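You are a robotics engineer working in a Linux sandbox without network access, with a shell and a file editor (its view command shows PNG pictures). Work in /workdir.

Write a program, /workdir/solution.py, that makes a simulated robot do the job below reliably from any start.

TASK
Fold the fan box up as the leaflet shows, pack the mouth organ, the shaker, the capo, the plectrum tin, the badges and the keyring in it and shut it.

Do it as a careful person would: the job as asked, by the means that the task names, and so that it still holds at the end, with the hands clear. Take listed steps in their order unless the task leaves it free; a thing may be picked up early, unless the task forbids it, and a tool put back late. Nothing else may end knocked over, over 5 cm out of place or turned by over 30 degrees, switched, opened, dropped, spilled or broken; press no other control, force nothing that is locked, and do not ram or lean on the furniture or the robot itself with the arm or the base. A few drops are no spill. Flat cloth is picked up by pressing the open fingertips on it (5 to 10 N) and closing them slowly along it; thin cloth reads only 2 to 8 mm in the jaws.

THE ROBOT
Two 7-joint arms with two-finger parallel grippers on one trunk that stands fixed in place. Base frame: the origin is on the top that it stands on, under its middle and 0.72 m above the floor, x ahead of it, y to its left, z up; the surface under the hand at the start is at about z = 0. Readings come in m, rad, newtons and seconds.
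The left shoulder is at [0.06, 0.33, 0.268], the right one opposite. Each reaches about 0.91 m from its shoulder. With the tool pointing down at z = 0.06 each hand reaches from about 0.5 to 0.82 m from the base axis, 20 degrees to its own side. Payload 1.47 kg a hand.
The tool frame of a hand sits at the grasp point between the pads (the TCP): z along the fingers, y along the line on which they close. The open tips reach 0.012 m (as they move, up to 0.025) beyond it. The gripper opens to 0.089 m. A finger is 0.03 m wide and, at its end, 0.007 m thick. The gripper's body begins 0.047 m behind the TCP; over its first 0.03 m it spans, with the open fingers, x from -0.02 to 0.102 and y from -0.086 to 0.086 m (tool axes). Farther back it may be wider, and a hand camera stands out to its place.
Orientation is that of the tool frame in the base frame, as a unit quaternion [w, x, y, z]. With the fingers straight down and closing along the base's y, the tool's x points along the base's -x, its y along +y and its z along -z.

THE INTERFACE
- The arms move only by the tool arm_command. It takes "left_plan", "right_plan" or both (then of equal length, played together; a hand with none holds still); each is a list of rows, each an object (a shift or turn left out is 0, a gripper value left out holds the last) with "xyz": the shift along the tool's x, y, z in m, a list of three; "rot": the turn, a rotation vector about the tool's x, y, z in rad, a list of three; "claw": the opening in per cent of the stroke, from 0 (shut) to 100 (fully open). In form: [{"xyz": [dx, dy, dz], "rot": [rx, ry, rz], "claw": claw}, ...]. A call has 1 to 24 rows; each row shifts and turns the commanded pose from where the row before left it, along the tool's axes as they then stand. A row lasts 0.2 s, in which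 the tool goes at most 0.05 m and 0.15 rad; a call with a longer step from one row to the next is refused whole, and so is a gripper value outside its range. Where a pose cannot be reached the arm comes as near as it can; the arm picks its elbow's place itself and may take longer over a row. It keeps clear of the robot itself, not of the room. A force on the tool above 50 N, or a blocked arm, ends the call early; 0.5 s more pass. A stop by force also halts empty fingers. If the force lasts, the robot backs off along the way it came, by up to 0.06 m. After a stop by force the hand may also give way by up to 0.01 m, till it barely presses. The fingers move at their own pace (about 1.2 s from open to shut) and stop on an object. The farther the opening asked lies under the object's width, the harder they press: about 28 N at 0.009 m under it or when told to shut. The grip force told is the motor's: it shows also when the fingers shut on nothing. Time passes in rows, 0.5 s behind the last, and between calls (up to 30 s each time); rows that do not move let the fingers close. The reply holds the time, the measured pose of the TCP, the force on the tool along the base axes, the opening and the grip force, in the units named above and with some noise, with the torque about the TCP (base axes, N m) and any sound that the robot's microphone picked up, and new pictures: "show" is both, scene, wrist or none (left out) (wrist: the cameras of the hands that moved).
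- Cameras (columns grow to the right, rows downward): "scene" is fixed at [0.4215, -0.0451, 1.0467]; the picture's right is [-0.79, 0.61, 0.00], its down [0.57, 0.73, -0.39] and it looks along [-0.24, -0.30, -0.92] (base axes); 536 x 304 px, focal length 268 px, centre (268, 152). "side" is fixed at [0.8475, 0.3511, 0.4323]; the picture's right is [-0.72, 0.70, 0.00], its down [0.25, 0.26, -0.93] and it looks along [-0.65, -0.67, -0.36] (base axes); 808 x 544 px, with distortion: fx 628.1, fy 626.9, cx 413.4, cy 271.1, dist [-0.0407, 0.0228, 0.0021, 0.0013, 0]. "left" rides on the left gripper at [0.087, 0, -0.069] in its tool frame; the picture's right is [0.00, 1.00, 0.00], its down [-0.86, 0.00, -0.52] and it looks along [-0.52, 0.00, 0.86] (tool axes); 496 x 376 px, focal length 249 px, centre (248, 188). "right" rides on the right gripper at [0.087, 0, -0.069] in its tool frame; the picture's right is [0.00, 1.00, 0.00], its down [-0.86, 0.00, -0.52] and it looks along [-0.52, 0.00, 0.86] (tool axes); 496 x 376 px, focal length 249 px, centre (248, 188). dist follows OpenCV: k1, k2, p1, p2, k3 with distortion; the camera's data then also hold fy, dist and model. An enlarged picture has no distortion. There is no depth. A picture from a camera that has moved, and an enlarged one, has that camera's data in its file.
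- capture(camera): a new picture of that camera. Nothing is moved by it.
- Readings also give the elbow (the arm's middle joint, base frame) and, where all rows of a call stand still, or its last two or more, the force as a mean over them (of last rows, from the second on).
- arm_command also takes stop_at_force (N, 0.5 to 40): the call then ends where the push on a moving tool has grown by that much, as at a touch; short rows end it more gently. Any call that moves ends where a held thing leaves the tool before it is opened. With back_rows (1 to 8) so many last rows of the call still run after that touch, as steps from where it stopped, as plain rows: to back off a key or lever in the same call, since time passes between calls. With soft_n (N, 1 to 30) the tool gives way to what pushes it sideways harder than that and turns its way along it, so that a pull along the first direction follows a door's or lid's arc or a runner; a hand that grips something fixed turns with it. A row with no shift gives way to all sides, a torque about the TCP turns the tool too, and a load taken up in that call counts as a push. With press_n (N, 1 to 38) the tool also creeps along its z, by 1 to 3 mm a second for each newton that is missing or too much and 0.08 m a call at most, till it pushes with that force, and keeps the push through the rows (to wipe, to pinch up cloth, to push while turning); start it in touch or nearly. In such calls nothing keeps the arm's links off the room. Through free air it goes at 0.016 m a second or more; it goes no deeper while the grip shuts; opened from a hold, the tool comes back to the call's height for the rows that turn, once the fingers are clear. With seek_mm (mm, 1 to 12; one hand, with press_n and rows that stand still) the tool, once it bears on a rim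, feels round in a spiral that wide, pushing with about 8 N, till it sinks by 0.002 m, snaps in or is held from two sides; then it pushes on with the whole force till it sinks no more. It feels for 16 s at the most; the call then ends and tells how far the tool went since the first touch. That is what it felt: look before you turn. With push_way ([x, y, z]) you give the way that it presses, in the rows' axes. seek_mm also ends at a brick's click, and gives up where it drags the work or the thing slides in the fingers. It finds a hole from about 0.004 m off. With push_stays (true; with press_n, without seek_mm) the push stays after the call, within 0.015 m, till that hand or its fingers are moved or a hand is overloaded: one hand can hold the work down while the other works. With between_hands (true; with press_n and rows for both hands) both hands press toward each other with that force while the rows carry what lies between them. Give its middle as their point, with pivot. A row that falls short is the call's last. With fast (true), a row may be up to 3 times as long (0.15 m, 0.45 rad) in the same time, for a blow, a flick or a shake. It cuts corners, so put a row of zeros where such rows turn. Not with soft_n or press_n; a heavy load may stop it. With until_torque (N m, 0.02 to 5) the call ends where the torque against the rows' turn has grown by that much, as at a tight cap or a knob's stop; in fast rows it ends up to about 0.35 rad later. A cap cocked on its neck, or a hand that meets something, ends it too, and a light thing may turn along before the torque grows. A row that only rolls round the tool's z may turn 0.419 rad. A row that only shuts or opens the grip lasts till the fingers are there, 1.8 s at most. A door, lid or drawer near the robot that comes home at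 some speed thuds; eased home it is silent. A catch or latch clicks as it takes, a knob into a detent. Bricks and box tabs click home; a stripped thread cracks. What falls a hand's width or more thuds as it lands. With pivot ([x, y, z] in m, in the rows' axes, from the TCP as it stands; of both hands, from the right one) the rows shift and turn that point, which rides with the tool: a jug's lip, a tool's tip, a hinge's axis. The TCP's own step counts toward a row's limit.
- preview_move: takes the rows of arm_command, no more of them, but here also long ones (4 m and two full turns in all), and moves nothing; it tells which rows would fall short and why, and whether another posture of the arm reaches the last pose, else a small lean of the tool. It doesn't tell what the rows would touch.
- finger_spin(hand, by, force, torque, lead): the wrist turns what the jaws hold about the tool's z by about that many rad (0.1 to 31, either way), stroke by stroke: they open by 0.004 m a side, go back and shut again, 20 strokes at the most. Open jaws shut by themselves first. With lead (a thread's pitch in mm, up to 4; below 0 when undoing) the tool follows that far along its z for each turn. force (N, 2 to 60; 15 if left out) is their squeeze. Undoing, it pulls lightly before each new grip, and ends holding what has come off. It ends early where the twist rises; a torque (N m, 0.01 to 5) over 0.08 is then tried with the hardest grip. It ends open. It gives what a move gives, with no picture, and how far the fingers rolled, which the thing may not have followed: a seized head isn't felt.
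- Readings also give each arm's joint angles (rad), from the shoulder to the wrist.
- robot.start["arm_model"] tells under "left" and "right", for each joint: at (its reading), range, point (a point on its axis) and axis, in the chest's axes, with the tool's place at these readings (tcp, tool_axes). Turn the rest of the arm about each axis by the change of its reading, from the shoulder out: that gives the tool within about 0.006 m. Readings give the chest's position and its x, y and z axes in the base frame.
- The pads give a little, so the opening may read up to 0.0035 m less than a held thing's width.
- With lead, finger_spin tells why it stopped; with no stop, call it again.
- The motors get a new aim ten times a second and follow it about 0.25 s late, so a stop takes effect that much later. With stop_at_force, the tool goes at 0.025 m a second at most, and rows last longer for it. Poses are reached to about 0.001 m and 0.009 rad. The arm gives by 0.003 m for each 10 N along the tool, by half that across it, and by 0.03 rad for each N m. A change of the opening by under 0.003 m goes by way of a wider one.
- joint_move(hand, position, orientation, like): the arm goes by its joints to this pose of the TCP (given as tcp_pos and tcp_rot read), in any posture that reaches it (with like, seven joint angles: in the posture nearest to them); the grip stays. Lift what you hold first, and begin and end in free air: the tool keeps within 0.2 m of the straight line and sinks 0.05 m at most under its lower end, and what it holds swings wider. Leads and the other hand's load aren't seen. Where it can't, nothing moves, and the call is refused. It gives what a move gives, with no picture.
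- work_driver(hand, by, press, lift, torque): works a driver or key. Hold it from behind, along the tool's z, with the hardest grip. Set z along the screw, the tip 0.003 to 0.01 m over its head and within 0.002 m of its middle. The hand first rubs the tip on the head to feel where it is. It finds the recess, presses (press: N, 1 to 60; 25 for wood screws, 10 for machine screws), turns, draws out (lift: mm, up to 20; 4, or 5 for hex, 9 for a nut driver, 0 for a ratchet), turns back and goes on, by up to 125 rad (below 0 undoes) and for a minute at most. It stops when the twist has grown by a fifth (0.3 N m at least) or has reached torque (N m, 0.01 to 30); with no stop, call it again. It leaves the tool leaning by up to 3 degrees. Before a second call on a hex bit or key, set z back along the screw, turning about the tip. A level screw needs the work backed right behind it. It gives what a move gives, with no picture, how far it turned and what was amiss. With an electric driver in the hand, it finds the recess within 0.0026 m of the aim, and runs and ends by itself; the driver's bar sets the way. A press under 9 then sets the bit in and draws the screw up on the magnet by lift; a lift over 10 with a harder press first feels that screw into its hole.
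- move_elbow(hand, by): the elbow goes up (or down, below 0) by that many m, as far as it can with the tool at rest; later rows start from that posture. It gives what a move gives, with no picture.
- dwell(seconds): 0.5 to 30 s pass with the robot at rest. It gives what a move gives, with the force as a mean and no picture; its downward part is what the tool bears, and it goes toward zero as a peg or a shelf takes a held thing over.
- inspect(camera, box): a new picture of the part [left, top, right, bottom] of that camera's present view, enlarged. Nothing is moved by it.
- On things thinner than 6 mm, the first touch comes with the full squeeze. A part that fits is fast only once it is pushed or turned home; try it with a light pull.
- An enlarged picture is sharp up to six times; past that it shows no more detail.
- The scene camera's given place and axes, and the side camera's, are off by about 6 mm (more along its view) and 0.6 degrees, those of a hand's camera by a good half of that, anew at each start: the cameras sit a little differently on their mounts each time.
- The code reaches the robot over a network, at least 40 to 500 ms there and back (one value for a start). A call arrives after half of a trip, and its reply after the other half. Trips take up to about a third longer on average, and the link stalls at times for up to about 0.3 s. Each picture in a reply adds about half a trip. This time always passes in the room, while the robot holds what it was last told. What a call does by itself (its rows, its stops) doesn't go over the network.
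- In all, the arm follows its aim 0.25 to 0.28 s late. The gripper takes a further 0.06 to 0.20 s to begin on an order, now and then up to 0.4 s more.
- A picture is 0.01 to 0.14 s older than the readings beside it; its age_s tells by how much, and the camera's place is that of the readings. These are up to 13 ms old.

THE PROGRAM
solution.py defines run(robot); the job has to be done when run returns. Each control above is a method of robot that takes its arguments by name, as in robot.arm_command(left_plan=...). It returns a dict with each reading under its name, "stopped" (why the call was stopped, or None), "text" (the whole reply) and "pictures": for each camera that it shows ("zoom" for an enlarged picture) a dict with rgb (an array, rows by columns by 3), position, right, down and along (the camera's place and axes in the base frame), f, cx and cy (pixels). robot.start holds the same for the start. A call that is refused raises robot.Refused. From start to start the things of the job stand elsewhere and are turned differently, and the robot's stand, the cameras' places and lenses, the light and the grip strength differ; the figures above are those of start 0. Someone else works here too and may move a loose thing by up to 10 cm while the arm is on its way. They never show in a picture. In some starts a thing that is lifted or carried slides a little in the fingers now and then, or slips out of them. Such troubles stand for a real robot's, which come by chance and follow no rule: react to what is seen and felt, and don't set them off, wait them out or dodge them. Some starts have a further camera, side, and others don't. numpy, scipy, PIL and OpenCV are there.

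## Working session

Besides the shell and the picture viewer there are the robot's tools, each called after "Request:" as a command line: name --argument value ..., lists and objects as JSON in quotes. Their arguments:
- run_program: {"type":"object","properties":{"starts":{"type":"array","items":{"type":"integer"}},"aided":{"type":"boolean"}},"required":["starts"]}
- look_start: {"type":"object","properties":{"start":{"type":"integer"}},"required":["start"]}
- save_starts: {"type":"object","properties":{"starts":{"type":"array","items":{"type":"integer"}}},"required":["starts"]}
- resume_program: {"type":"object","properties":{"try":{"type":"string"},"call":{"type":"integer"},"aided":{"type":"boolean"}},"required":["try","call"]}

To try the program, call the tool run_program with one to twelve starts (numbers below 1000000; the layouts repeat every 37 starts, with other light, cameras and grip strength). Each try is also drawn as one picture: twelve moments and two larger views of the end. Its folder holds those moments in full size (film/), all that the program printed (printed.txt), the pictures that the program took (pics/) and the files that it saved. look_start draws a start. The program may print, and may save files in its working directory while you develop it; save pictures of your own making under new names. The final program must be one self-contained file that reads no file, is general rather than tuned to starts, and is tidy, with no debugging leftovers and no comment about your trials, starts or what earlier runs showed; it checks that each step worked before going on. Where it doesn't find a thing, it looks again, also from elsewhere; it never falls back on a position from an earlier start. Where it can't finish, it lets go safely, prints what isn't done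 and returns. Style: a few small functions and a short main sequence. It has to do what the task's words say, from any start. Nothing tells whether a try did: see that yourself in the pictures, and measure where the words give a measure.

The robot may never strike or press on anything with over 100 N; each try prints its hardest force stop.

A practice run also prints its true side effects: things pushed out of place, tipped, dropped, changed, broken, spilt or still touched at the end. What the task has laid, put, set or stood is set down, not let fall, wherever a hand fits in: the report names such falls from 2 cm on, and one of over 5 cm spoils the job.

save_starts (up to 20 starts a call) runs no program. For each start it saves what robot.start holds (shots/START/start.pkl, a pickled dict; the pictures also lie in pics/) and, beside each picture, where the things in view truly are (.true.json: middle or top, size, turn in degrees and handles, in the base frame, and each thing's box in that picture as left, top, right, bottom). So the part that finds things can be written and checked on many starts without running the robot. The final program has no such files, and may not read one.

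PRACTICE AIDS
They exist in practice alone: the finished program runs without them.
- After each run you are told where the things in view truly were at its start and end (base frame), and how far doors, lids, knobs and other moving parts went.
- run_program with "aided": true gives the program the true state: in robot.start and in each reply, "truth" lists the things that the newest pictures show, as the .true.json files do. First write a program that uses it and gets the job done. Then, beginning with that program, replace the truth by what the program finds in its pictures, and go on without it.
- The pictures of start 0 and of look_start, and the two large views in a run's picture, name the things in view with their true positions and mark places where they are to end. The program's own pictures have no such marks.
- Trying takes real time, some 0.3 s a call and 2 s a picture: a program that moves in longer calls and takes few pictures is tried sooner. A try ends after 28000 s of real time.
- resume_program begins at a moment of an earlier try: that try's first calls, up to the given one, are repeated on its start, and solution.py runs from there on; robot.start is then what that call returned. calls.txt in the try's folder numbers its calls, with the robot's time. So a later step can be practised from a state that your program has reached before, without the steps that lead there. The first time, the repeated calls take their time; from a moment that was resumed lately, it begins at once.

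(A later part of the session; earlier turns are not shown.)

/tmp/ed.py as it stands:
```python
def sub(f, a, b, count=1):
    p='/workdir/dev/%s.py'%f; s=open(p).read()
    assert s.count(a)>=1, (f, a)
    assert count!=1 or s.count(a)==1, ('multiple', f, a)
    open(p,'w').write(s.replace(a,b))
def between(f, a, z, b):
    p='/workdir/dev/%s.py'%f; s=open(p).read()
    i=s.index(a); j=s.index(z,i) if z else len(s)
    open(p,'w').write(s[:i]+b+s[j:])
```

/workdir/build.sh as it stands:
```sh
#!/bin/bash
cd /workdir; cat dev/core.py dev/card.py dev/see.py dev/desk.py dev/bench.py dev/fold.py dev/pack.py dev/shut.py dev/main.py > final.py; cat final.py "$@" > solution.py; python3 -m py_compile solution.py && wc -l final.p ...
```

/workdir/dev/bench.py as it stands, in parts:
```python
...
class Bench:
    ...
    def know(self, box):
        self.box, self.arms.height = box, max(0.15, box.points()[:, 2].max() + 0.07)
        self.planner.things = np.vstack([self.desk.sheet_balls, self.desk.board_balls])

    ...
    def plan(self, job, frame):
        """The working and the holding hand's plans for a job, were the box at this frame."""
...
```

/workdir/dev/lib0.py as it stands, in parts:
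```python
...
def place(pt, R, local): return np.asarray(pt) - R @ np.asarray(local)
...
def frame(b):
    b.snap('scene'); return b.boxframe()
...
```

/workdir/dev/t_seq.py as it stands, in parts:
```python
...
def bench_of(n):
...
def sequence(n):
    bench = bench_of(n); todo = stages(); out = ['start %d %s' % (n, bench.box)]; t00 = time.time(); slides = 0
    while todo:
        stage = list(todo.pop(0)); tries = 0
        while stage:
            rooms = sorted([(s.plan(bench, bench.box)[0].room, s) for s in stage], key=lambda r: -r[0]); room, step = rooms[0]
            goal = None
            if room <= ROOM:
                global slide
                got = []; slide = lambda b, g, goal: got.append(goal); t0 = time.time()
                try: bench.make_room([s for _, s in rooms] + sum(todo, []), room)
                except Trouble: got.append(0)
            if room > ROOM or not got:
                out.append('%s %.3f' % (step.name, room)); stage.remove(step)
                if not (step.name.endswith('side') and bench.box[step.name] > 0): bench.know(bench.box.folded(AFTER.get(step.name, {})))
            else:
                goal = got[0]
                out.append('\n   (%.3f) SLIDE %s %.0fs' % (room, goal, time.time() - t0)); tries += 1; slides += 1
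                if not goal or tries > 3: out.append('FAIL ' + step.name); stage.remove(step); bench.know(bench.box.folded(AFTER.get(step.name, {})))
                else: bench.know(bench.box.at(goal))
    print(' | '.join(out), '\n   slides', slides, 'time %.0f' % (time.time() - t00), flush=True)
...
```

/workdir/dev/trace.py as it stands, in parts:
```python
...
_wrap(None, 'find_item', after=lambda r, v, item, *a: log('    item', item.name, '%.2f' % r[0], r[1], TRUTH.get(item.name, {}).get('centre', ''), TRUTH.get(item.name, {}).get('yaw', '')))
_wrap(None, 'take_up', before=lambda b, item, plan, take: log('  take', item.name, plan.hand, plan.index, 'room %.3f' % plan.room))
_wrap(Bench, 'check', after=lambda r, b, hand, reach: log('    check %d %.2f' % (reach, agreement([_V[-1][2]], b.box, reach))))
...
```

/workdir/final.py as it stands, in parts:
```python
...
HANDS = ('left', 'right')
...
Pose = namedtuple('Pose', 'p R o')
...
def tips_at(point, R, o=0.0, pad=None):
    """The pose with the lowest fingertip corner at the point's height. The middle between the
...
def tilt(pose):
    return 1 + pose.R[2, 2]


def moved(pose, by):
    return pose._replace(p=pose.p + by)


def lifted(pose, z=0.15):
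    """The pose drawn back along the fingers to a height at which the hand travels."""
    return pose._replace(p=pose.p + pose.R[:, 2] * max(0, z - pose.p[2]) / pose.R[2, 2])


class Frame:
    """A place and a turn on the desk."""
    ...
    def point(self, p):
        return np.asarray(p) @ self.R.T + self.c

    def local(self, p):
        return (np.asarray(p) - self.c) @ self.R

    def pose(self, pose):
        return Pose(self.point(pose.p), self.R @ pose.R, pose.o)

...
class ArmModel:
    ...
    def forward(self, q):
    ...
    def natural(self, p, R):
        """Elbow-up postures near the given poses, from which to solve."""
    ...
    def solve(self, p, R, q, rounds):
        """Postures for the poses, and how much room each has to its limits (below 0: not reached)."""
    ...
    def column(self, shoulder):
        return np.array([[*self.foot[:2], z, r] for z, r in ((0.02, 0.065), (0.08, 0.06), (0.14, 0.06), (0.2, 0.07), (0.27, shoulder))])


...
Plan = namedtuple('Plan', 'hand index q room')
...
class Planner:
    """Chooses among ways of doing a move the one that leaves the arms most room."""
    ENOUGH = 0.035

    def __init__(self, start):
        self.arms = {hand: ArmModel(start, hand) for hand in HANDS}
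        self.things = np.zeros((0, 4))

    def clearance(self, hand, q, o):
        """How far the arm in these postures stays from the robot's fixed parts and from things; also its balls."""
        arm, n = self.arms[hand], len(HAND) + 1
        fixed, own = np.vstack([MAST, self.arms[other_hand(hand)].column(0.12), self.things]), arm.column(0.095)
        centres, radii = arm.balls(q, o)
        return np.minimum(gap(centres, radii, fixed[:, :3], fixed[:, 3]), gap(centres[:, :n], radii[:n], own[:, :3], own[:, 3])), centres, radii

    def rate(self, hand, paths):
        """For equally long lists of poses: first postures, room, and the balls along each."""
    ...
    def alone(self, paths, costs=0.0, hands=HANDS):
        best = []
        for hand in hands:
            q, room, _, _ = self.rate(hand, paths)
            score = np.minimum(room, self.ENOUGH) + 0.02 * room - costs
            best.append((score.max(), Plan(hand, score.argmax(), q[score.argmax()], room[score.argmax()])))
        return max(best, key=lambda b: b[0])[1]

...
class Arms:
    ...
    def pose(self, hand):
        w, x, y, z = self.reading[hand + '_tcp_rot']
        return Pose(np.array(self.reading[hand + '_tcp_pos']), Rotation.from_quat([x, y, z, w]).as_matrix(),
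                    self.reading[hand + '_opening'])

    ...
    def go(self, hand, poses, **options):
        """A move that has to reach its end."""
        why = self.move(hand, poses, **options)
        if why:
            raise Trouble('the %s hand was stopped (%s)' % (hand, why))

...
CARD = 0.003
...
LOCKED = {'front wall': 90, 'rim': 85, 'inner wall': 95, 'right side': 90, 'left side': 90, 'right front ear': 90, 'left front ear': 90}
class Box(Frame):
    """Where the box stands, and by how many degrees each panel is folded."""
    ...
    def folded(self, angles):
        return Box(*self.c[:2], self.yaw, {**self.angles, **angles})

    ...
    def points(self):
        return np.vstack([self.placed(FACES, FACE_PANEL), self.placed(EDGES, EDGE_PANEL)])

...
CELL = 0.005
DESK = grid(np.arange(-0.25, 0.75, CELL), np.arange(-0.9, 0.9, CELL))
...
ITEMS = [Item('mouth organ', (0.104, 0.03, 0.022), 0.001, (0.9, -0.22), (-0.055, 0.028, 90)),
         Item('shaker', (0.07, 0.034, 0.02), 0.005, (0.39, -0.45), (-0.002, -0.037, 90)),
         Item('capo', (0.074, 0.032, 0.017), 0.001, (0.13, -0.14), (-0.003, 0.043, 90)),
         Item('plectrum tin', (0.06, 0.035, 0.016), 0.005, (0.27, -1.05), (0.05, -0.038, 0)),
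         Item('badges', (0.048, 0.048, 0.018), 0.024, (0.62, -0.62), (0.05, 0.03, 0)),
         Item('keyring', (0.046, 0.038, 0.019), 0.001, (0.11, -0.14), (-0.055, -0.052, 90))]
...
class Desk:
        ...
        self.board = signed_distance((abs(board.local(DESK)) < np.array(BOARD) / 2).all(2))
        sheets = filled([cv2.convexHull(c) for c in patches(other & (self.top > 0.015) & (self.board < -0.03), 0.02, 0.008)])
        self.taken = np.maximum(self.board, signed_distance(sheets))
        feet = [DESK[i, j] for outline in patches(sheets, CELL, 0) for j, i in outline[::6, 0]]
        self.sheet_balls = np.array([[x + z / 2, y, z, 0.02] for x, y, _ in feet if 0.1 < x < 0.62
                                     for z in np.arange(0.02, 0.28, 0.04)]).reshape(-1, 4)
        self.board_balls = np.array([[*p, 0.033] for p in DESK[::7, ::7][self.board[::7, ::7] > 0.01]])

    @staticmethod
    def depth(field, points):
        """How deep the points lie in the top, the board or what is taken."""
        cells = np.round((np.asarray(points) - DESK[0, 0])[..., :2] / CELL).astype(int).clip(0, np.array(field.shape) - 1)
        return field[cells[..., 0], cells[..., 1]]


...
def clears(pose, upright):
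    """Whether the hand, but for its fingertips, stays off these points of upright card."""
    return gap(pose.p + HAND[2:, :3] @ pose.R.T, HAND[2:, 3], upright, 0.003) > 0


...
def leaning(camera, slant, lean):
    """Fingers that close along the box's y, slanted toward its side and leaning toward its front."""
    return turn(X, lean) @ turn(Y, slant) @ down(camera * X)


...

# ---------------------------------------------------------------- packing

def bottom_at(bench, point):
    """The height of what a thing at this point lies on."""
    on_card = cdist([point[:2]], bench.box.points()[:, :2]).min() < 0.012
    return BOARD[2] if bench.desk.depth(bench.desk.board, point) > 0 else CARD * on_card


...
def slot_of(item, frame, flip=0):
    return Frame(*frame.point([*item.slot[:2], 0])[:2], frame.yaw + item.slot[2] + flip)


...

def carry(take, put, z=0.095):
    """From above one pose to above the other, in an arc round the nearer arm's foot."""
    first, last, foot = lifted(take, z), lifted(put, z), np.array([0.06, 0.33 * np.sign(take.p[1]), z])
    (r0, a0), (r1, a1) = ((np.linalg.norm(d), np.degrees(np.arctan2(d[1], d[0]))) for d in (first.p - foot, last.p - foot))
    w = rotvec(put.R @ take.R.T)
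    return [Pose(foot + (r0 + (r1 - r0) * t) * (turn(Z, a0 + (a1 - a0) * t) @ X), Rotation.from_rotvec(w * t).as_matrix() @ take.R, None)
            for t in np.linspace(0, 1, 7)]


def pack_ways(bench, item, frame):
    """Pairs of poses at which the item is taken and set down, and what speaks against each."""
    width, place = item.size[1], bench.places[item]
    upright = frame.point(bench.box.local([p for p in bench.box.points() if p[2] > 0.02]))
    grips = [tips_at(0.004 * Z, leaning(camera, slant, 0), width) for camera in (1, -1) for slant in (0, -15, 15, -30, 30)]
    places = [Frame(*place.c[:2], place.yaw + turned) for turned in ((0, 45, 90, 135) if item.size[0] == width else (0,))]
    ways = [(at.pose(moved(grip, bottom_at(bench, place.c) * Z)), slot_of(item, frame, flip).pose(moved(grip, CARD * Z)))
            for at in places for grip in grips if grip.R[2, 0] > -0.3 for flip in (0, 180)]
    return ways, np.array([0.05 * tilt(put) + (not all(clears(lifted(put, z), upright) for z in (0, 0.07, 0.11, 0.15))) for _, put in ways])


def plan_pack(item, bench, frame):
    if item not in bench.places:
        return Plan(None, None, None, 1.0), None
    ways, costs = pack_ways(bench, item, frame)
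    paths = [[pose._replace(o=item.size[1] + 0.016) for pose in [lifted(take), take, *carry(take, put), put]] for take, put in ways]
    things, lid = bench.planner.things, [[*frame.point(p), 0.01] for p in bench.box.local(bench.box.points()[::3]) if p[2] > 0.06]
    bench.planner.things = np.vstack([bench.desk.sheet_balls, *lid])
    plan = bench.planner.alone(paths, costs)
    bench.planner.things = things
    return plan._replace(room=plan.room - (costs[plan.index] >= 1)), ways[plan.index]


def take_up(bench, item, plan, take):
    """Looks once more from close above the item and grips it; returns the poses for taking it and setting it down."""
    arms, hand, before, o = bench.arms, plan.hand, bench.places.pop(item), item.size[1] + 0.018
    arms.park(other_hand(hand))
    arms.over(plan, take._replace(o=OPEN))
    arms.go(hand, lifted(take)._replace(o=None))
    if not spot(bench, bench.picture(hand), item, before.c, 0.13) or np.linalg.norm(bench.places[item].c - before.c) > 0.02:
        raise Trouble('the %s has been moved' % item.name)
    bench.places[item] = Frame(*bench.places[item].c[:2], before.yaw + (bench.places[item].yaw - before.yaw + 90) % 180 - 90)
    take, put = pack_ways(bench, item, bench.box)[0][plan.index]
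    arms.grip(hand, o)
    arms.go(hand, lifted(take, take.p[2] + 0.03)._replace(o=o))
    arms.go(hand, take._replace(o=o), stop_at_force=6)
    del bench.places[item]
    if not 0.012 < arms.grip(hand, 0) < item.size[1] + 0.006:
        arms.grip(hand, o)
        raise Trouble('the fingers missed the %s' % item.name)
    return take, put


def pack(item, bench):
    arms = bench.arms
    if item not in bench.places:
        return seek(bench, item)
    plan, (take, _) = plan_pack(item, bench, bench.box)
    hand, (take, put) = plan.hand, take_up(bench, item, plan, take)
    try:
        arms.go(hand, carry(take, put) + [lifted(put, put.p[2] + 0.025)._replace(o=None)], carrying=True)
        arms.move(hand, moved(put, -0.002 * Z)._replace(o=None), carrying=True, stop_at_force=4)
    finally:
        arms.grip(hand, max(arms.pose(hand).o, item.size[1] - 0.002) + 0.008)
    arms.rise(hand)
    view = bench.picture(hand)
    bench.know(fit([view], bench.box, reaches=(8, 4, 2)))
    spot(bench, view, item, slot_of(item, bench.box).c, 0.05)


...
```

```bash
cd /workdir && (cd keep/057 && cat core.py card.py see.py desk.py bench.py fold.py pack.py shut.py main.py > final.py) && python3 /tmp/t3.py
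```

```text
[0.28616251 0.19975656 0.        ] 34.79624850709466
right back ear Plan(hand='left', index=np.int64(5), q=array([-0.23874721, -0.07233359,  0.01780007,  2.33063136,  0.13931176,
        1.21178285,  1.88622192]), room=np.float64(0.05147333624797429)) Plan(hand='right', index=np.int64(40), q=array([1.04107683, 0.12042175, 0.04052567, 2.18645702, 0.19060718,
       0.67410874, 1.90473734]), room=np.float64(0.05147333624797429))
left back ear Plan(hand='right', index=np.int64(3), q=array([1.23466126, 0.03416818, 0.07919886, 2.31724013, 0.46617794,
       0.61036163, 0.34551474]), room=np.float64(0.017978233499055155)) Plan(hand='left', index=np.int64(47), q=array([0.25329915, 0.31431856, 0.04223929, 1.867818  , 0.26869959,
       1.41408415, 0.79983719]), room=np.float64(0.017978233499055155))
[0.126 0.181 0.04 ] [[1.27 0.36 0.15 2.26 0.61 0.33 0.23]] [0.048] mast 0.033(13,7) own 0.226(12,4) ocol 0.064(9,4) other 0.094(11,18)
[0.119 0.199 0.04 ] [[1.3  0.4  0.14 2.2  0.58 0.34 0.28]] [0.052] mast 0.030(13,7) own 0.241(12,4) ocol 0.046(9,4) other 0.076(11,18)
[0.117 0.207 0.04 ] [[1.31 0.42 0.13 2.17 0.57 0.35 0.3 ]] [0.054] mast 0.030(13,7) own 0.248(12,4) ocol 0.039(9,4) other 0.068(11,18)
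[0.118 0.215 0.04 ] [[1.32 0.44 0.12 2.14 0.55 0.36 0.32]] [0.056] mast 0.032(13,7) own 0.256(12,4) ocol 0.032(9,4) other 0.061(11,18)
[0.12  0.224 0.04 ] [[1.33 0.46 0.11 2.1  0.54 0.37 0.33]] [0.059] mast 0.036(13,7) own 0.265(12,4) ocol 0.026(9,4) other 0.054(11,18)
[0.125 0.233 0.04 ] [[1.33 0.48 0.1  2.06 0.53 0.39 0.33]] [0.062] mast 0.042(13,7) own 0.274(12,4) ocol 0.021(9,4) other 0.048(11,18)
[0.127 0.238 0.04 ] [[1.33 0.5  0.1  2.04 0.52 0.4  0.34]] [0.064] mast 0.045(13,7) own 0.279(12,4) ocol 0.018(9,4) other 0.044(11,18)
[0.129 0.243 0.04 ] [[1.33 0.51 0.09 2.02 0.51 0.41 0.34]] [0.066] mast 0.049(13,7) own 0.285(12,4) ocol 0.016(9,4) other 0.041(11,18)
[0.134 0.249 0.04 ] [[1.33 0.53 0.09 1.99 0.51 0.42 0.35]] [0.067] mast 0.051(14,8) own 0.291(12,4) ocol 0.015(9,4) other 0.039(11,18)
[0.14  0.254 0.04 ] [[1.32 0.54 0.08 1.97 0.5  0.44 0.34]] [0.069] mast 0.055(14,8) own 0.297(12,4) ocol 0.015(9,4) other 0.038(11,18)
[0.148 0.257 0.04 ] [[1.31 0.55 0.08 1.94 0.5  0.45 0.33]] [0.071] mast 0.060(14,8) own 0.302(12,4) ocol 0.018(9,4) other 0.039(11,18)
[0.158 0.259 0.04 ] [[1.29 0.56 0.08 1.93 0.49 0.46 0.32]] [0.072] mast 0.066(14,8) own 0.305(12,4) ocol 0.024(9,4) other 0.043(11,18)
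[0.168 0.258 0.04 ] [[1.27 0.57 0.07 1.92 0.5  0.47 0.3 ]] [0.073] mast 0.072(14,8) own 0.307(12,4) ocol 0.032(9,4) other 0.050(11,14)
[0.179 0.253 0.04 ] [[1.25 0.56 0.08 1.92 0.5  0.48 0.28]] [0.074] mast 0.079(14,8) own 0.306(12,4) ocol 0.041(9,4) other 0.045(11,14)
[0.186 0.251 0.04 ] [[1.24 0.56 0.08 1.92 0.5  0.48 0.26]] [0.074] mast 0.083(14,8) own 0.306(12,4) ocol 0.048(9,4) other 0.040(11,13)
[0.193 0.247 0.04 ] [[1.22 0.56 0.08 1.93 0.51 0.49 0.25]] [0.074] mast 0.088(14,8) own 0.305(12,4) ocol 0.056(9,4) other 0.035(11,13)
[0.199 0.241 0.04 ] [[1.21 0.55 0.08 1.94 0.51 0.49 0.23]] [0.073] mast 0.092(14,8) own 0.301(12,4) ocol 0.063(12,4) other 0.030(11,13)
[0.205 0.233 0.04 ] [[1.19 0.53 0.08 1.97 0.52 0.48 0.2 ]] [0.073] mast 0.095(14,8) own 0.296(12,4) ocol 0.071(12,4) other 0.027(11,13)
[0.208 0.223 0.04 ] [[1.18 0.51 0.09 2.   0.53 0.48 0.18]] [0.071] mast 0.098(14,8) own 0.288(12,4) ocol 0.080(12,4) other 0.028(11,13)
[0.208 0.212 0.04 ] [[1.16 0.49 0.09 2.04 0.55 0.46 0.16]] [0.069] mast 0.099(14,8) own 0.279(12,4) ocol 0.088(12,4) other 0.032(11,13)
[0.206 0.201 0.04 ] [[1.15 0.46 0.1  2.09 0.56 0.45 0.14]] [0.066] mast 0.097(13,7) own 0.268(12,4) ocol 0.094(8,4) other 0.038(11,13)
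```

```bash
cd /workdir && cat > /tmp/e.py <<'EOF'
exec(open('/tmp/ed.py').read())
sub('core', 'column(0.12)', 'column(0.133)')
sub('t_seq', """if not (step.name.endswith('side') and bench.box[step.name] > 0):""", """if not (step.name.endswith(('side', 'back ear')) and bench.box[step.name] > 0):""")
EOF
python3 /tmp/e.py; ./build.sh; ls /tmp/desk*.pkl; cat /tmp/d.py; (OMP_NUM_THREADS=1 timeout 550 python3 dev/t_seq.py 0 2 4 8 > /tmp/s1.txt 2>&1 &  OMP_NUM_THREADS=1 timeout 550 python3 dev/t_seq.py 15 10 11 18 > /tmp/s2.txt 2>&1; wait); cat /tmp/s1.txt /tmp/s2.txt
```

```text
1550 final.py
/tmp/desk0.pkl
/tmp/desk10.pkl
/tmp/desk11.pkl
/tmp/desk15.pkl
/tmp/desk18.pkl
/tmp/desk2.pkl
/tmp/desk4.pkl
/tmp/desk8.pkl
exec(open('/workdir/dev/t_see.py').read().split("if __name__")[0])
rows=[]
for n in (0, 2, 4, 8, 10, 11, 15, 18):
    shots, mounts, truth = load(n); t = truth['fan box']; views = [s['view'] for s in shots][:-1]
    t0=time.time(); box=Box(*t['centre'][:2],t['yaw']); t1=time.time()
    box=fit(views,box,mounts=list(mounts.values()),reaches=(8,4,2,2))
    for h in HANDS:
        vs=[s['view'] for s in shots if s['hand']==h]; vs[0].lens.cast[:]=colour_cast(vs,box)
    d=Desk(views,box); pickle.dump((d.__dict__,[*box.c[:2],box.yaw],truth),open('/tmp/desk%d.pkl'%n,'wb'))
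    print(n,box.c.round(3),round(box.yaw,1),t['centre'],t['yaw'],round(agreement(views,box),2),d.middle_of_board.round(3),truth['gift board']['centre'],len(d.sheet_balls),len(d.board_balls),'edge %.3f'%DESK[d.top>0][:,0].max(),'%.1f %.1f'%(t1-t0,time.time()-t1))
    im=np.dstack([(d.top>0)*150,(d.taken>0)*200,(d.board>0)*250]).astype(np.uint8)
    c=np.round((box.points()-DESK[0,0])[:,:2]/CELL).astype(int); im[c[:,0],c[:,1]]=255
    rows.append(im[::-1,::-1])
Image.fromarray(np.vstack([np.hstack(rows[i:i+4]) for i in range(0,8,4)])).save('/tmp/desk.png')
start 0 (0.315, -0.146, 61) | left side 0.039 | right side 0.036 | left front ear 0.048 | right front ear 0.046 | right back ear 0.062 | left back ear 0.038 | 
   (-1.000) SLIDE (0.300, -0.040, 41) 1s | front wall 0.044 | inner wall 0.053 | right side 0.092 | left side 0.087 | tabs 0.047 | right back ear 0.035 | 
   (0.011) SLIDE (0.400, -0.080, 21) 2s | left back ear 0.050 | right wing 0.023 | left wing 0.023 | flap 0.053 | 
   (-0.008) SLIDE (0.360, 0.000, 11) 2s | back wall 0.021 | 
   (0.012) SLIDE (0.340, 0.040, 11) 1s | mouth organ 0.041 | shaker 0.040 | capo 0.045 | plectrum tin 0.064 | badges 0.040 | keyring 0.049 | lid 0.016 
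   slides 4 time 13
start 2 (0.267, 0.190, 11) | right side 0.019 | 
   (-0.000) SLIDE (0.360, 0.080, 11) 1s | left side 0.044 | right front ear 0.058 | left front ear 0.048 | left back ear 0.056 | 
   (-1.000) SLIDE (0.320, 0.120, 11) 2s | right back ear 0.040 | front wall 0.028 | inner wall 0.045 | left side 0.083 | right side 0.078 | tabs 0.020 | right back ear 0.039 | 
   (0.011) SLIDE (0.360, 0.000, 1) 10s | left back ear 0.041 | left wing 0.025 | right wing 0.019 | flap 0.029 | back wall 0.022 | mouth organ 0.045 | shaker 0.057 | capo 0.054 | plectrum tin 0.062 | badges 0.018 | keyring 0.015 | 
   (0.008) SLIDE (0.360, 0.040, -9) 1s | lid 0.022 
   slides 4 time 40
start 4 (0.216, 0.154, -154) | 
   (0.015) SLIDE (0.260, -0.080, -154) 10s | left side 0.030 | 
   (0.007) SLIDE (0.300, -0.040, -164) 11s | right side 0.016 | right front ear 0.029 | left front ear 0.017 | right back ear 0.030 | 
   (0.002) SLIDE (0.300, -0.040, -184) 2s | left back ear 0.029 | front wall 0.031 | inner wall 0.038 | right side 0.051 | left side 0.033 | tabs 0.023 | left back ear 0.038 | right back ear 0.023 | left wing 0.019 | 
   (-0.005) SLIDE (0.340, 0.000, -184) 5s | right wing 0.022 | flap 0.029 | back wall 0.020 | 
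   (-0.010) SLIDE 0 12s | FAIL mouth organ | 
   (-0.014) SLIDE (0.300, 0.000, -194) 5s | shaker 0.027 | 
   (-0.017) SLIDE (0.320, 0.040, -214) 8s | capo 0.020 | plectrum tin 0.026 | 
   (0.007) SLIDE (0.320, 0.040, -244) 18s | badges 0.027 | 
   (-0.026) SLIDE (0.260, 0.040, -224) 9s | keyring 0.022 | 
   (-0.019) SLIDE (0.320, -0.080, -204) 4s | lid 0.017 
   slides 10 time 93
start 8 (0.159, 0.135, -7) | 
   (0.009) SLIDE (0.260, 0.120, -7) 5s | right side 0.026 | left side 0.016 | right front ear 0.063 | 
   (0.003) SLIDE (0.360, 0.120, -7) 1s | left front ear 0.063 | left back ear 0.047 | right back ear 0.039 | 
   (-0.003) SLIDE (0.340, 0.120, -27) 1s | front wall 0.027 | inner wall 0.041 | right side 0.089 | left side 0.062 | 
   (-0.059) SLIDE (0.360, 0.080, 3) 5s | tabs 0.029 | right back ear 0.035 | left back ear 0.033 | 
   (-0.005) SLIDE (0.340, 0.000, -7) 11s | left wing 0.023 | right wing 0.016 | flap 0.035 | back wall 0.019 | 
   (-0.001) SLIDE (0.340, 0.000, 3) 20s | mouth organ 0.015 | shaker 0.046 | capo 0.028 | plectrum tin 0.047 | badges 0.040 | keyring 0.060 | 
   (0.015) SLIDE (0.360, 0.080, -7) 2s | lid 0.022 
   slides 7 time 75
start 15 (0.066, 0.158, 177) | 
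   (0.012) SLIDE (0.280, -0.120, 177) 18s | left side 0.021 | right side 0.018 | left front ear 0.054 | right front ear 0.035 | left back ear 0.034 | 
   (0.008) SLIDE (0.380, -0.040, 177) 1s | right back ear 0.021 | front wall 0.027 | inner wall 0.032 | right side 0.080 | 
   (-0.005) SLIDE (0.340, 0.000, 167) 2s | left side 0.027 | tabs 0.028 | left back ear 0.035 | right back ear 0.034 | left wing 0.016 | 
   (0.008) SLIDE (0.340, 0.000, 187) 15s | right wing 0.024 | flap 0.033 | back wall 0.019 | 
   (0.011) SLIDE (0.320, -0.040, 147) 9s | mouth organ 0.016 | shaker 0.031 | capo 0.037 | plectrum tin 0.034 | badges 0.027 | 
   (0.002) SLIDE (0.320, -0.040, 177) 4s | keyring 0.017 | lid 0.016 
   slides 6 time 57
start 10 (0.211, 0.159, 166) | left side 0.015 | 
   (-0.025) SLIDE (0.260, 0.120, 166) 19s | right side 0.009 | 
   (-0.006) SLIDE 0 14s | FAIL right front ear | 
   (-0.019) SLIDE (0.220, 0.200, 176) 9s | left front ear 0.037 | left back ear 0.026 | right back ear 0.018 | 
   (0.006) SLIDE (0.260, 0.120, 156) 3s | front wall 0.023 | inner wall 0.031 | right side 0.027 | left side 0.017 | tabs 0.036 | left back ear 0.038 | 
   (0.012) SLIDE (0.280, 0.120, 176) 12s | right back ear 0.030 | 
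   (0.006) SLIDE (0.240, 0.040, 176) 28s | 
   (0.011) SLIDE (0.240, 0.280, 166) 36s | left wing 0.020 | 
   (-0.030) SLIDE (0.220, 0.080, 196) 41s | right wing 0.015 | 
   (0.011) SLIDE (0.220, 0.160, 196) 9s | flap 0.026 | 
   (-0.007) SLIDE (0.240, -0.120, 196) 12s | back wall 0.025 | 
   (-0.040) SLIDE (0.240, 0.080, 156) 10s | mouth organ 0.020 | shaker 0.039 | capo 0.034 | plectrum tin 0.033 | 
   (0.015) SLIDE (0.260, 0.080, 146) 11s | badges 0.028 | 
   (0.015) SLIDE (0.260, 0.120, 146) 5s | keyring 0.028 | 
   (-0.039) SLIDE (0.300, 0.040, 176) 3s | lid 0.016 
   slides 14 time 279
start 11 (0.256, 0.014, 9) | 
   (-0.004) SLIDE (0.320, 0.000, 9) 1s | right side 0.030 | left side 0.027 | left front ear 0.056 | right front ear 0.053 | left back ear 0.015 | 
   (-1.000) SLIDE (0.320, 0.040, -1) 1s | right back ear 0.062 | front wall 0.028 | inner wall 0.038 | right side 0.097 | left side 0.073 | tabs 0.034 | right back ear 0.038 | left back ear 0.033 | 
   (0.009) SLIDE (0.340, -0.160, -1) 1s | right wing 0.023 | left wing 0.023 | flap 0.034 | 
   (-0.006) SLIDE (0.300, -0.080, -41) 6s | back wall 0.027 | 
   (-0.002) SLIDE (0.300, 0.040, 59) 12s | mouth organ 0.016 | shaker 0.014 | capo 0.026 | plectrum tin 0.060 | badges 0.032 | keyring 0.053 | 
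   (-0.001) SLIDE (0.320, 0.080, 19) 2s | lid 0.016 
   slides 6 time 44
start 18 (0.161, -0.131, 7) | 
   (0.003) SLIDE (0.280, -0.120, 7) 3s | right side 0.027 | left side 0.024 | right front ear 0.035 | 
   (0.009) SLIDE (0.300, -0.040, -3) 2s | left front ear 0.034 | right back ear 0.066 | left back ear 0.029 | front wall 0.036 | inner wall 0.072 | right side 0.098 | left side 0.051 | tabs 0.021 | left back ear 0.041 | right back ear 0.038 | right wing 0.019 | 
   (0.015) SLIDE (0.260, -0.080, -3) 12s | left wing 0.028 | flap 0.016 | 
   (-0.005) SLIDE (0.300, 0.040, -3) 4s | back wall 0.021 | 
   (-0.201) SLIDE 0 8s | FAIL mouth organ | shaker 0.021 | 
   (0.005) SLIDE (0.280, -0.120, -3) 8s | capo 0.026 | plectrum tin 0.021 | badges 0.027 | 
   (-0.008) SLIDE (0.280, 0.000, 17) 3s | keyring 0.039 | lid 0.016 
   slides 7 time 45
```

```bash
cd /workdir && cat > /tmp/t4.py <<'EOF'
exec(open('/workdir/dev/t_seq.py').read().split("if __name__")[0])
np.set_printoptions(suppress=True, precision=3, linewidth=200)
F={**LOCKED,'right back ear':90,'left back ear':90,'right wing':101,'left wing':101,'flap':44,'back wall':35,'lid':12}
for n,fr in ((18,(0.3,0.04,-3)),(4,(0.34,0,-184)),(11,(0.3,-0.08,-41))):
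    b=bench_of(n); b.know(Box(*fr).folded(F)); print(n,b.desk.middle_of_board,{i.name:p for i,p in b.places.items()}, len(b.desk.sheet_balls), b.desk.sheet_balls[:, :2].min(0) if len(b.desk.sheet_balls) else 0, b.desk.sheet_balls[:, :2].max(0) if len(b.desk.sheet_balls) else 0)
    item=ITEMS[0]; ways,costs=pack_ways(b,item,b.box)
    b.planner.things=b.desk.sheet_balls
    for hand in HANDS:
        _,rt,_,_=b.planner.rate(hand,[[lifted(t),t] for t,p in ways]); _,rp,_,_=b.planner.rate(hand,[[lifted(p),p] for t,p in ways])
        _,rr,_,_=b.planner.rate(hand,[[pose._replace(o=.046) for pose in [lifted(take), take, *carry(take, put), put]] for take, put in ways])
        print(hand,'take',rt,'\n put ',rp,'\n all ',rr)
    print('cost',costs)
EOF
python3 /tmp/t4.py
```

```text
18 [ 0.105 -0.6    0.   ] {'mouth organ': (0.034, -0.544, -96), 'shaker': (0.192, -0.567, -95), 'capo': (0.113, -0.556, -100), 'plectrum tin': (0.018, -0.653, -101), 'badges': (0.176, -0.676, -98), 'keyring': (0.097, -0.664, -94)} 0 0 0
left take [-0.461 -0.461 -0.382 -0.382 -0.715 -0.715 -0.163 -0.163 -0.581 -0.581 -0.637 -0.637 -0.426 -0.426 -0.477 -0.477] 
 put  [ 0.056  0.056  0.057  0.009  0.009  0.105  0.037 -0.002  0.056  0.056  0.105  0.009  0.009  0.057 -0.002  0.037] 
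 all  [-0.967 -0.844 -0.651 -0.772 -0.715 -0.735 -0.583 -0.526 -0.854 -0.833 -0.728 -0.691 -0.676 -0.676 -0.676 -0.612]
right take [-0.025 -0.025 -0.225 -0.225  0.046  0.046 -0.287 -0.287 -0.024 -0.024 -0.237 -0.237 -0.031 -0.031 -0.044 -0.044] 
 put  [0.081 0.051 0.021 0.029 0.081 0.021 0.008 0.02  0.051 0.081 0.021 0.081 0.029 0.021 0.02  0.008] 
 all  [-0.511 -0.214 -0.472 -0.545 -0.41  -0.327 -0.466 -0.33  -0.873 -0.789 -0.848 -0.66  -0.799 -0.699 -0.779 -0.437]
cost [0.    0.    0.002 0.002 0.002 1.002 0.007 0.007 0.    0.    1.002 0.002 0.002 0.002 0.007 0.007]
4 [0.12 0.56 0.  ] {'mouth organ': (0.140, 0.469, 42), 'shaker': (0.038, 0.592, 43), 'capo': (0.089, 0.531, 38), 'plectrum tin': (0.225, 0.540, 37), 'badges': (0.122, 0.663, 40), 'keyring': (0.173, 0.601, 44)} 175 [ 0.455 -0.195] [0.745 0.42 ]
left take [-0.15  -0.15  -0.21  -0.21  -0.008 -0.008 -0.253 -0.253 -0.15  -0.15  -0.21  -0.21  -0.008 -0.008 -0.006 -0.006] 
 put  [0.036 0.036 0.033 0.041 0.041 0.033 0.026 0.044 0.036 0.036 0.033 0.041 0.041 0.033 0.044 0.026] 
 all  [-0.15  -0.15  -0.21  -0.41  -0.041 -0.032 -0.54  -0.385 -0.15  -0.485 -0.21  -0.685 -0.01  -0.447 -0.038 -0.438]
right take [-0.152 -0.152 -0.21  -0.21  -0.392 -0.392 -0.162 -0.162 -0.152 -0.152 -0.174 -0.174 -0.342 -0.342 -0.601 -0.601] 
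 put  [0.036 0.036 0.033 0.04  0.04  0.033 0.026 0.037 0.036 0.036 0.033 0.04  0.04  0.033 0.037 0.026] 
 all  [-0.519 -0.375 -0.27  -0.21  -0.65  -0.624 -0.291 -0.162 -0.587 -0.912 -0.523 -0.989 -0.648 -0.837 -0.795 -0.601]
cost [0.    0.    0.002 0.002 0.002 1.002 0.007 0.007 0.    0.    1.002 0.002 0.002 0.002 0.007 0.007]
11 [ 0.28  -0.425  0.   ] {'mouth organ': (0.225, -0.502, -3), 'shaker': (0.240, -0.343, -2), 'capo': (0.232, -0.422, -7), 'plectrum tin': (0.334, -0.512, -8), 'badges': (0.349, -0.353, -5), 'keyring': (0.342, -0.433, -1)} 0 0 0
left take [-0.688 -0.688 -0.493 -0.493 -0.758 -0.758 -0.293 -0.293 -0.688 -0.688 -0.493 -0.493 -0.758 -0.758 -0.768 -0.768] 
 put  [0.072 0.072 0.093 0.061 0.061 0.091 0.015 0.073 0.072 0.072 0.091 0.061 0.061 0.093 0.073 0.015] 
 all  [-0.688 -0.725 -0.562 -0.688 -0.758 -0.758 -0.521 -0.787 -0.688 -0.79  -0.562 -1.01  -0.758 -1.249 -1.203 -0.768]
right take [-0.002 -0.002 -0.041 -0.041  0.052  0.052 -0.04  -0.04  -0.002 -0.002 -0.041 -0.041  0.052  0.052  0.031  0.031] 
 put  [ 0.063 -0.005 -0.006 -0.025  0.106 -0.006 -0.04  -0.024 -0.005  0.063 -0.006  0.106 -0.025 -0.006 -0.024 -0.04 ] 
 all  [-0.002 -0.002 -0.041 -0.056  0.052  0.009 -0.414 -0.403 -0.097 -0.712 -0.041 -0.721 -0.106 -0.704 -0.101 -0.688]
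cost [0.    0.    0.002 0.002 0.002 1.002 0.007 0.007 0.    0.    1.002 0.002 0.002 0.002 0.007 0.007]
```

```bash
cd /workdir && cat > /tmp/e.py <<'EOF'
exec(open('/tmp/ed.py').read())
between('pack', 'def carry(', 'def take_up(', '''def pack_ways(bench, item, frame):
    """Pairs of poses at which the item is taken and set down, and what speaks against each."""
    (length, width, _), place = item.size, bench.places[item]
    upright = frame.point(bench.box.local([p for p in bench.box.points() if p[2] > 0.02]))
    shifts, turns = ([0], (0, 45, 90, 135)) if length == width else (np.array([0, -0.35, 0.35]) * (length - 0.02), [0])
    grips = [tips_at(np.array([shift, 0, 0.004]), leaning(camera, slant, 0), width)
             for shift in shifts for camera in (1, -1) for slant in (0, -15, 15, -30, 30)]
    ways = [(Frame(*place.c[:2], place.yaw + turned).pose(moved(grip, bottom_at(bench, place.c) * Z)), slot_of(item, frame, flip).pose(moved(grip, CARD * Z)))
            for turned in turns for grip in grips if grip.R[2, 0] > -0.3 for flip in (0, 180)]
    blocked = [not all(clears(lifted(put, z), upright) for z in (0, 0.07, 0.11, 0.15)) for _, put in ways]
    return ways, np.array([0.05 * tilt(take) + 0.3 * np.linalg.norm((take.p - place.c)[:2]) for take, _ in ways]) + blocked


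def plan_pack(item, bench, frame):
    """The plan for taking the item, and the postures through which it is carried to the box."""
    if item not in bench.places:
        return Plan(None, None, None, 1.0), None
    planner, (ways, costs), best = bench.planner, pack_ways(bench, item, frame), []
    things, lid = planner.things, [[*frame.point(p), 0.01] for p in bench.box.local(bench.box.points()[::3]) if p[2] > 0.06]
    planner.things, o = np.vstack([bench.desk.sheet_balls, *lid]), item.size[1] + 0.016
    for hand in HANDS:
        (first, taking, *_), (last, putting, *_) = (
            planner.rate(hand, [[lifted(pose._replace(o=o), z) for z in (CARRY, 0, 0.15)] for pose in poses]) for poses in zip(*ways))
        postures = np.linspace(first, last, 11)
        carrying = planner.clearance(hand, postures.reshape(-1, 7), np.full(postures.size // 7, o))[0].reshape(11, -1).min(0)
        room = np.min([taking, putting, carrying], 0) - (costs >= 1)
        score = planner.worth(room) - costs - 0.001 * abs(last - first)[:, 6]
        best.append((score.max(), Plan(hand, score.argmax(), first[score.argmax()], room[score.argmax()]), postures[:, score.argmax()]))
    planner.things = things
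    return max(best, key=lambda b: b[0])[1:]


''')
sub('pack', '''# ---------------------------------------------------------------- packing
''', '''# ---------------------------------------------------------------- packing

CARRY = 0.095

''')
sub('pack', '''def take_up(bench, item, plan, take):''', '''def take_up(bench, item, plan):''')
sub('pack', '''    arms, hand, before, o = bench.arms, plan.hand, bench.places.pop(item), item.size[1] + 0.018
''', '''    arms, hand, o = bench.arms, plan.hand, item.size[1] + 0.018
    (take, _), before = pack_ways(bench, item, bench.box)[0][plan.index], bench.places.pop(item)
''')
sub('pack', '''    plan, (take, _) = plan_pack(item, bench, bench.box)
    hand, (take, put) = plan.hand, take_up(bench, item, plan, take)
    try:
        arms.go(hand, carry(take, put) + [lifted(put, put.p[2] + 0.025)._replace(o=None)], carrying=True)
''', '''    plan, postures = plan_pack(item, bench, bench.box)
    hand, (take, put) = plan.hand, take_up(bench, item, plan)
    arc = [Pose(np.r_[p[:2], CARRY], R, None) for p, R in zip(*bench.planner.arms[hand].forward(postures[1:-1])[:2])]
    try:
        arms.go(hand, [pose._replace(o=None) for pose in [lifted(take, CARRY), *arc, lifted(put, CARRY), lifted(put, put.p[2] + 0.025)]], carrying=True)
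''')
sub('core', '''    ENOUGH = 0.035

''', '''
''')
sub('core', '''    def clearance(self, hand, q, o):''', '''    @staticmethod
    def worth(room):
        """Beyond a finger's width, more room counts little."""
        return np.minimum(room, 0.035) + 0.02 * room

    def clearance(self, hand, q, o):''')
sub('core', 'score = np.minimum(room, self.ENOUGH) + 0.02 * room - costs', 'score = self.worth(room) - costs', 2)
sub('trace', "before=lambda b, item, plan, take: log(", "before=lambda b, item, plan: log(")
EOF
python3 /tmp/e.py; ./build.sh; cat > /tmp/t4.py <<'EOF'
exec(open('/workdir/dev/t_seq.py').read().split("if __name__")[0])
np.set_printoptions(suppress=True, precision=3, linewidth=200)
F={**LOCKED,'right back ear':90,'left back ear':90,'right wing':101,'left wing':101,'flap':44,'back wall':35,'lid':12}
for n,fr in ((18,(0.3,0.04,-3)),(4,(0.34,0,-184)),(11,(0.3,-0.08,-41)),(10,(0.24,-0.12,196)),(15,(0.34,0,187)),(8,(0.34,0,-7)),(2,(0.36,0,1)),(0,(0.36,0,11))):
    b=bench_of(n); b.know(Box(*fr).folded(F)); t0=time.time(); out=[]
    for item in ITEMS:
        p,qs=plan_pack(item,b,b.box); z=b.planner.arms[p.hand].forward(qs)[0][:,2]
        out.append('%s %d %.3f z%.2f-%.2f'%(p.hand[0],p.index,p.room,z.min(),z.max()))
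    print(n,out,'%.2f'%((time.time()-t0)/6))
EOF
python3 /tmp/t4.py
```

```text
1559 final.py
18 ['r 21 0.020 z0.09-0.10', 'r 4 0.057 z0.10-0.10', 'r 5 0.035 z0.09-0.10', 'r 0 0.060 z0.09-0.10', 'r 53 0.040 z0.10-0.10', 'r 0 0.060 z0.10-0.10'] 0.22
4 ['l 12 -0.011 z0.09-0.14', 'l 5 0.013 z0.09-0.09', 'l 5 0.002 z0.10-0.10', 'l 32 0.040 z0.09-0.10', 'l 43 0.009 z0.10-0.10', 'l 10 -0.012 z0.09-0.11'] 0.27
11 ['r 41 0.020 z0.09-0.10', 'r 36 0.032 z0.09-0.10', 'r 29 0.003 z0.09-0.10', 'r 1 0.056 z0.09-0.10', 'l 61 0.040 z0.10-0.11', 'r 0 0.050 z0.10-0.10'] 0.21
10 ['l 13 -0.034 z0.09-0.10', 'l 10 0.012 z0.09-0.10', 'l 1 -0.024 z0.09-0.11', 'l 9 -0.023 z0.10-0.10', 'l 19 -0.022 z0.09-0.12', 'l 5 0.005 z0.10-0.10'] 0.31
15 ['l 28 0.039 z0.10-0.11', 'l 8 0.055 z0.09-0.10', 'l 8 0.040 z0.09-0.11', 'l 8 0.061 z0.09-0.10', 'l 35 0.018 z0.09-0.10', 'l 24 0.039 z0.09-0.10'] 0.29
8 ['r 12 0.015 z0.09-0.12', 'l 4 0.042 z0.09-0.10', 'l 5 0.028 z0.09-0.10', 'r 0 0.047 z0.10-0.10', 'r 53 0.035 z0.10-0.11', 'r 0 0.039 z0.09-0.10'] 0.21
2 ['l 1 0.045 z0.10-0.10', 'r 11 0.057 z0.09-0.10', 'l 8 0.054 z0.09-0.11', 'l 11 0.062 z0.09-0.10', 'r 22 0.019 z0.09-0.10', 'l 27 0.022 z0.09-0.11'] 0.23
0 ['r 8 0.041 z0.10-0.10', 'r 4 0.040 z0.09-0.11', 'r 5 0.050 z0.09-0.10', 'r 0 0.064 z0.09-0.10', 'r 37 0.040 z0.09-0.10', 'r 0 0.059 z0.09-0.10'] 0.27
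```

```bash
cd /workdir && cat > /tmp/t5.py <<'EOF'
exec(open('/workdir/dev/t_seq.py').read().split("if __name__")[0])
np.set_printoptions(suppress=True, precision=3, linewidth=200)
F={**LOCKED,'right back ear':90,'left back ear':90,'right wing':101,'left wing':101,'flap':44,'back wall':35,'lid':12}
for n,fr in ((4,(0.34,0,-184)),(10,(0.26,0.08,156))):
    b=bench_of(n); b.know(Box(*fr).folded(F)); print(n, b.desk.middle_of_board,{i.name:p for i,p in b.places.items()})
    b.planner.things=b.desk.sheet_balls
    for item in ITEMS[:1]:
        ways,costs=pack_ways(b,item,b.box); ways=ways[::2]
        arm=b.planner.arms['left']
        P=np.array([t.p for t,_ in ways]); R=np.array([t.R for t,_ in ways])
        q,room=arm.solve(P,R,arm.natural(P,R),25); cl=b.planner.clearance('left',q,np.full(len(q),.046))[0]
        P2=np.array([lifted(t).p for t,_ in ways]); q2,room2=arm.solve(P2,R,q,25); cl2=b.planner.clearance('left',q2,np.full(len(q),.046))[0]
        for k in range(len(q)): print(k,P[k],R[k][:,0],R[k][:,2],q[k],'%.3f %.3f | %.3f %.3f'%(room[k],cl[k],room2[k],cl2[k])) if room[k]>-0.02 else 0
from PIL import Image
ims=[]
for n in (4,10):
    b=bench_of(n)
    im=np.zeros(DESK.shape[:2]+(3,),np.uint8); im[b.desk.top>0]=(150,110,60); im[b.desk.taken>0]=(200,200,200)
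    for p in b.box.points(): i,j=((p-DESK[0,0])[:2]/CELL).round().astype(int); im[i,j]=(0,255,255)
    for p in [(0,0),(.06,.33),(.06,-.33)]: i,j=((p-DESK[0,0,:2])/CELL).round().astype(int); cv2.circle(im,(int(j),int(i)),10,(255,0,0),1)
    ims.append(cv2.resize(im[::-1,::-1],None,fx=2,fy=2,interpolation=0))
Image.fromarray(np.vstack(ims)).save('/tmp/m.png')
EOF
python3 /tmp/t5.py
```

```text
4 [0.12 0.56 0.  ] {'mouth organ': (0.140, 0.469, 42), 'shaker': (0.038, 0.592, 43), 'capo': (0.089, 0.531, 38), 'plectrum tin': (0.225, 0.540, 37), 'badges': (0.122, 0.663, 40), 'keyring': (0.173, 0.601, 44)}
2 [0.145 0.473 0.04 ] [ 0.718  0.646 -0.259] [-0.192 -0.173 -0.966] [-0.973 -0.47   0.001  3.078 -0.086  0.79  -0.171] 0.008 -0.008 | 0.057 0.057
6 [0.145 0.473 0.04 ] [-0.718 -0.646  0.259] [-0.192 -0.173 -0.966] [-0.973 -0.47   0.001  3.078 -0.086  0.79   2.971] 0.008 -0.008 | 0.011 0.015
7 [0.149 0.477 0.041] [-0.644 -0.579  0.5  ] [-0.372 -0.335 -0.866] [-0.915 -0.155 -0.005  2.841 -0.113  0.975  3.043] -0.006 0.048 | -0.003 0.073
15 [0.127 0.458 0.041] [-0.644 -0.579  0.5  ] [-0.372 -0.335 -0.866] [-0.941 -0.256 -0.002  2.938 -0.126  0.977  3.031] -0.003 0.021 | 0.000 0.045
18 [0.167 0.493 0.04 ] [ 0.718  0.646 -0.259] [-0.192 -0.173 -0.966] [-0.943 -0.337 -0.001  2.983 -0.08   0.754 -0.146] 0.027 0.021 | 0.074 0.086
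22 [0.167 0.493 0.04 ] [-0.718 -0.646  0.259] [-0.192 -0.173 -0.966] [-0.943 -0.337 -0.001  2.983 -0.08   0.754  2.996] 0.004 0.021 | 0.007 0.042
23 [0.171 0.497 0.041] [-0.644 -0.579  0.5  ] [-0.372 -0.335 -0.866] [-0.894 -0.065 -0.007  2.743 -0.101  0.984  3.052] -0.008 0.075 | -0.005 0.102
10 [0.175 0.59  0.   ] {'mouth organ': (0.230, 0.663, 174), 'shaker': (0.207, 0.505, 175), 'capo': (0.219, 0.584, 170), 'plectrum tin': (0.122, 0.679, 169), 'badges': (0.098, 0.521, 172), 'keyring': (0.110, 0.600, 176)}
0 [0.23  0.663 0.037] [-0.995  0.105  0.   ] [ 0.  0. -1.] [-1.099  0.08   0.     2.599 -0.     0.462  1.938] 0.065 0.133 | 0.119 0.159
1 [0.236 0.662 0.04 ] [-0.961  0.101  0.259] [-0.257  0.027 -0.966] [-0.923  0.146 -0.066  2.475 -0.36   0.676  2.348] 0.093 0.168 | 0.114 0.205
2 [0.224 0.664 0.04 ] [-0.961  0.101 -0.259] [ 0.257 -0.027 -0.966] [-1.25   0.055  0.075  2.636  0.603  0.445  1.315] 0.053 0.123 | 0.106 0.136
3 [0.242 0.662 0.041] [-0.861  0.091  0.5  ] [-0.497  0.052 -0.866] [-0.767  0.271 -0.092  2.317 -0.504  0.935  2.558] 0.091 0.210 | 0.103 0.202
4 [0.23  0.663 0.037] [ 0.995 -0.105  0.   ] [ 0.  0. -1.] [-1.099  0.08   0.     2.599 -0.     0.462 -1.204] 0.065 0.133 | 0.119 0.159
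5 [0.236 0.662 0.04 ] [ 0.961 -0.101 -0.259] [-0.257  0.027 -0.966] [-0.923  0.145 -0.066  2.475 -0.36   0.676 -0.794] 0.093 0.168 | 0.114 0.205
6 [0.224 0.664 0.04 ] [ 0.961 -0.101  0.259] [ 0.257 -0.027 -0.966] [-1.25   0.055  0.075  2.636  0.603  0.445 -1.827] 0.053 0.123 | 0.106 0.136
7 [0.218 0.664 0.041] [ 0.861 -0.091  0.5  ] [ 0.497 -0.052 -0.866] [-1.441  0.088  0.12   2.607  1.     0.615 -2.31 ] 0.068 0.131 | 0.110 0.141
8 [0.259 0.66  0.037] [-0.995  0.105  0.   ] [ 0.  0. -1.] [-1.028  0.11   0.     2.559 -0.     0.473  2.009] 0.067 0.145 | 0.117 0.169
9 [0.266 0.659 0.04 ] [-0.961  0.101  0.259] [-0.257  0.027 -0.966] [-0.857  0.184 -0.065  2.419 -0.33   0.704  2.385] 0.097 0.183 | 0.111 0.221
10 [0.253 0.661 0.04 ] [-0.961  0.101 -0.259] [ 0.257 -0.027 -0.966] [-1.178  0.078  0.083  2.612  0.608  0.424  1.388] 0.050 0.129 | 0.109 0.139
11 [0.272 0.659 0.041] [-0.861  0.091  0.5  ] [-0.497  0.052 -0.866] [-0.713  0.315 -0.089  2.248 -0.462  0.972  2.574] 0.088 0.187 | 0.098 0.178
12 [0.259 0.66  0.037] [ 0.995 -0.105  0.   ] [ 0.  0. -1.] [-1.028  0.11   0.     2.559 -0.     0.473 -1.132] 0.067 0.145 | 0.117 0.169
13 [0.266 0.659 0.04 ] [ 0.961 -0.101 -0.259] [-0.257  0.027 -0.966] [-0.857  0.183 -0.065  2.419 -0.33   0.704 -0.756] 0.097 0.174 | 0.111 0.192
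14 [0.253 0.661 0.04 ] [ 0.961 -0.101  0.259] [ 0.257 -0.027 -0.966] [-1.178  0.078  0.083  2.613  0.608  0.424 -1.754] 0.050 0.129 | 0.109 0.139
15 [0.247 0.661 0.041] [ 0.861 -0.091  0.5  ] [ 0.497 -0.052 -0.866] [-1.357  0.101  0.128  2.595  1.052  0.578 -2.273] 0.063 0.134 | 0.107 0.137
16 [0.201 0.666 0.037] [-0.995  0.105  0.   ] [ 0.  0. -1.] [-1.174  0.055  0.     2.633 -0.     0.454  1.863] 0.063 0.124 | 0.116 0.150
17 [0.207 0.665 0.04 ] [-0.961  0.101  0.259] [-0.257  0.027 -0.966] [-0.995  0.112 -0.066  2.524 -0.392  0.649  2.306] 0.088 0.154 | 0.116 0.190
18 [0.194 0.667 0.04 ] [-0.961  0.101 -0.259] [ 0.257 -0.027 -0.966] [-1.329  0.039  0.07   2.651  0.59   0.467  1.245] 0.056 0.118 | 0.106 0.135
19 [0.213 0.665 0.041] [-0.861  0.091  0.5  ] [-0.497  0.052 -0.866] [-0.826  0.23  -0.096  2.38  -0.549  0.899  2.539] 0.095 0.194 | 0.108 0.227
20 [0.201 0.666 0.037] [ 0.995 -0.105  0.   ] [ 0.  0. -1.] [-1.174  0.055  0.     2.633 -0.     0.454 -1.279] 0.063 0.124 | 0.116 0.150
21 [0.207 0.665 0.04 ] [ 0.961 -0.101 -0.259] [-0.257  0.027 -0.966] [-0.995  0.111 -0.066  2.524 -0.392  0.649 -0.835] 0.088 0.154 | 0.116 0.190
22 [0.194 0.667 0.04 ] [ 0.961 -0.101  0.259] [ 0.257 -0.027 -0.966] [-1.329  0.039  0.07   2.651  0.59   0.467 -1.897] 0.056 0.118 | 0.106 0.135
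23 [0.188 0.667 0.041] [ 0.861 -0.091  0.5  ] [ 0.497 -0.052 -0.866] [-1.529  0.083  0.115  2.61   0.944  0.651 -2.345] 0.074 0.130 | 0.115 0.148
```

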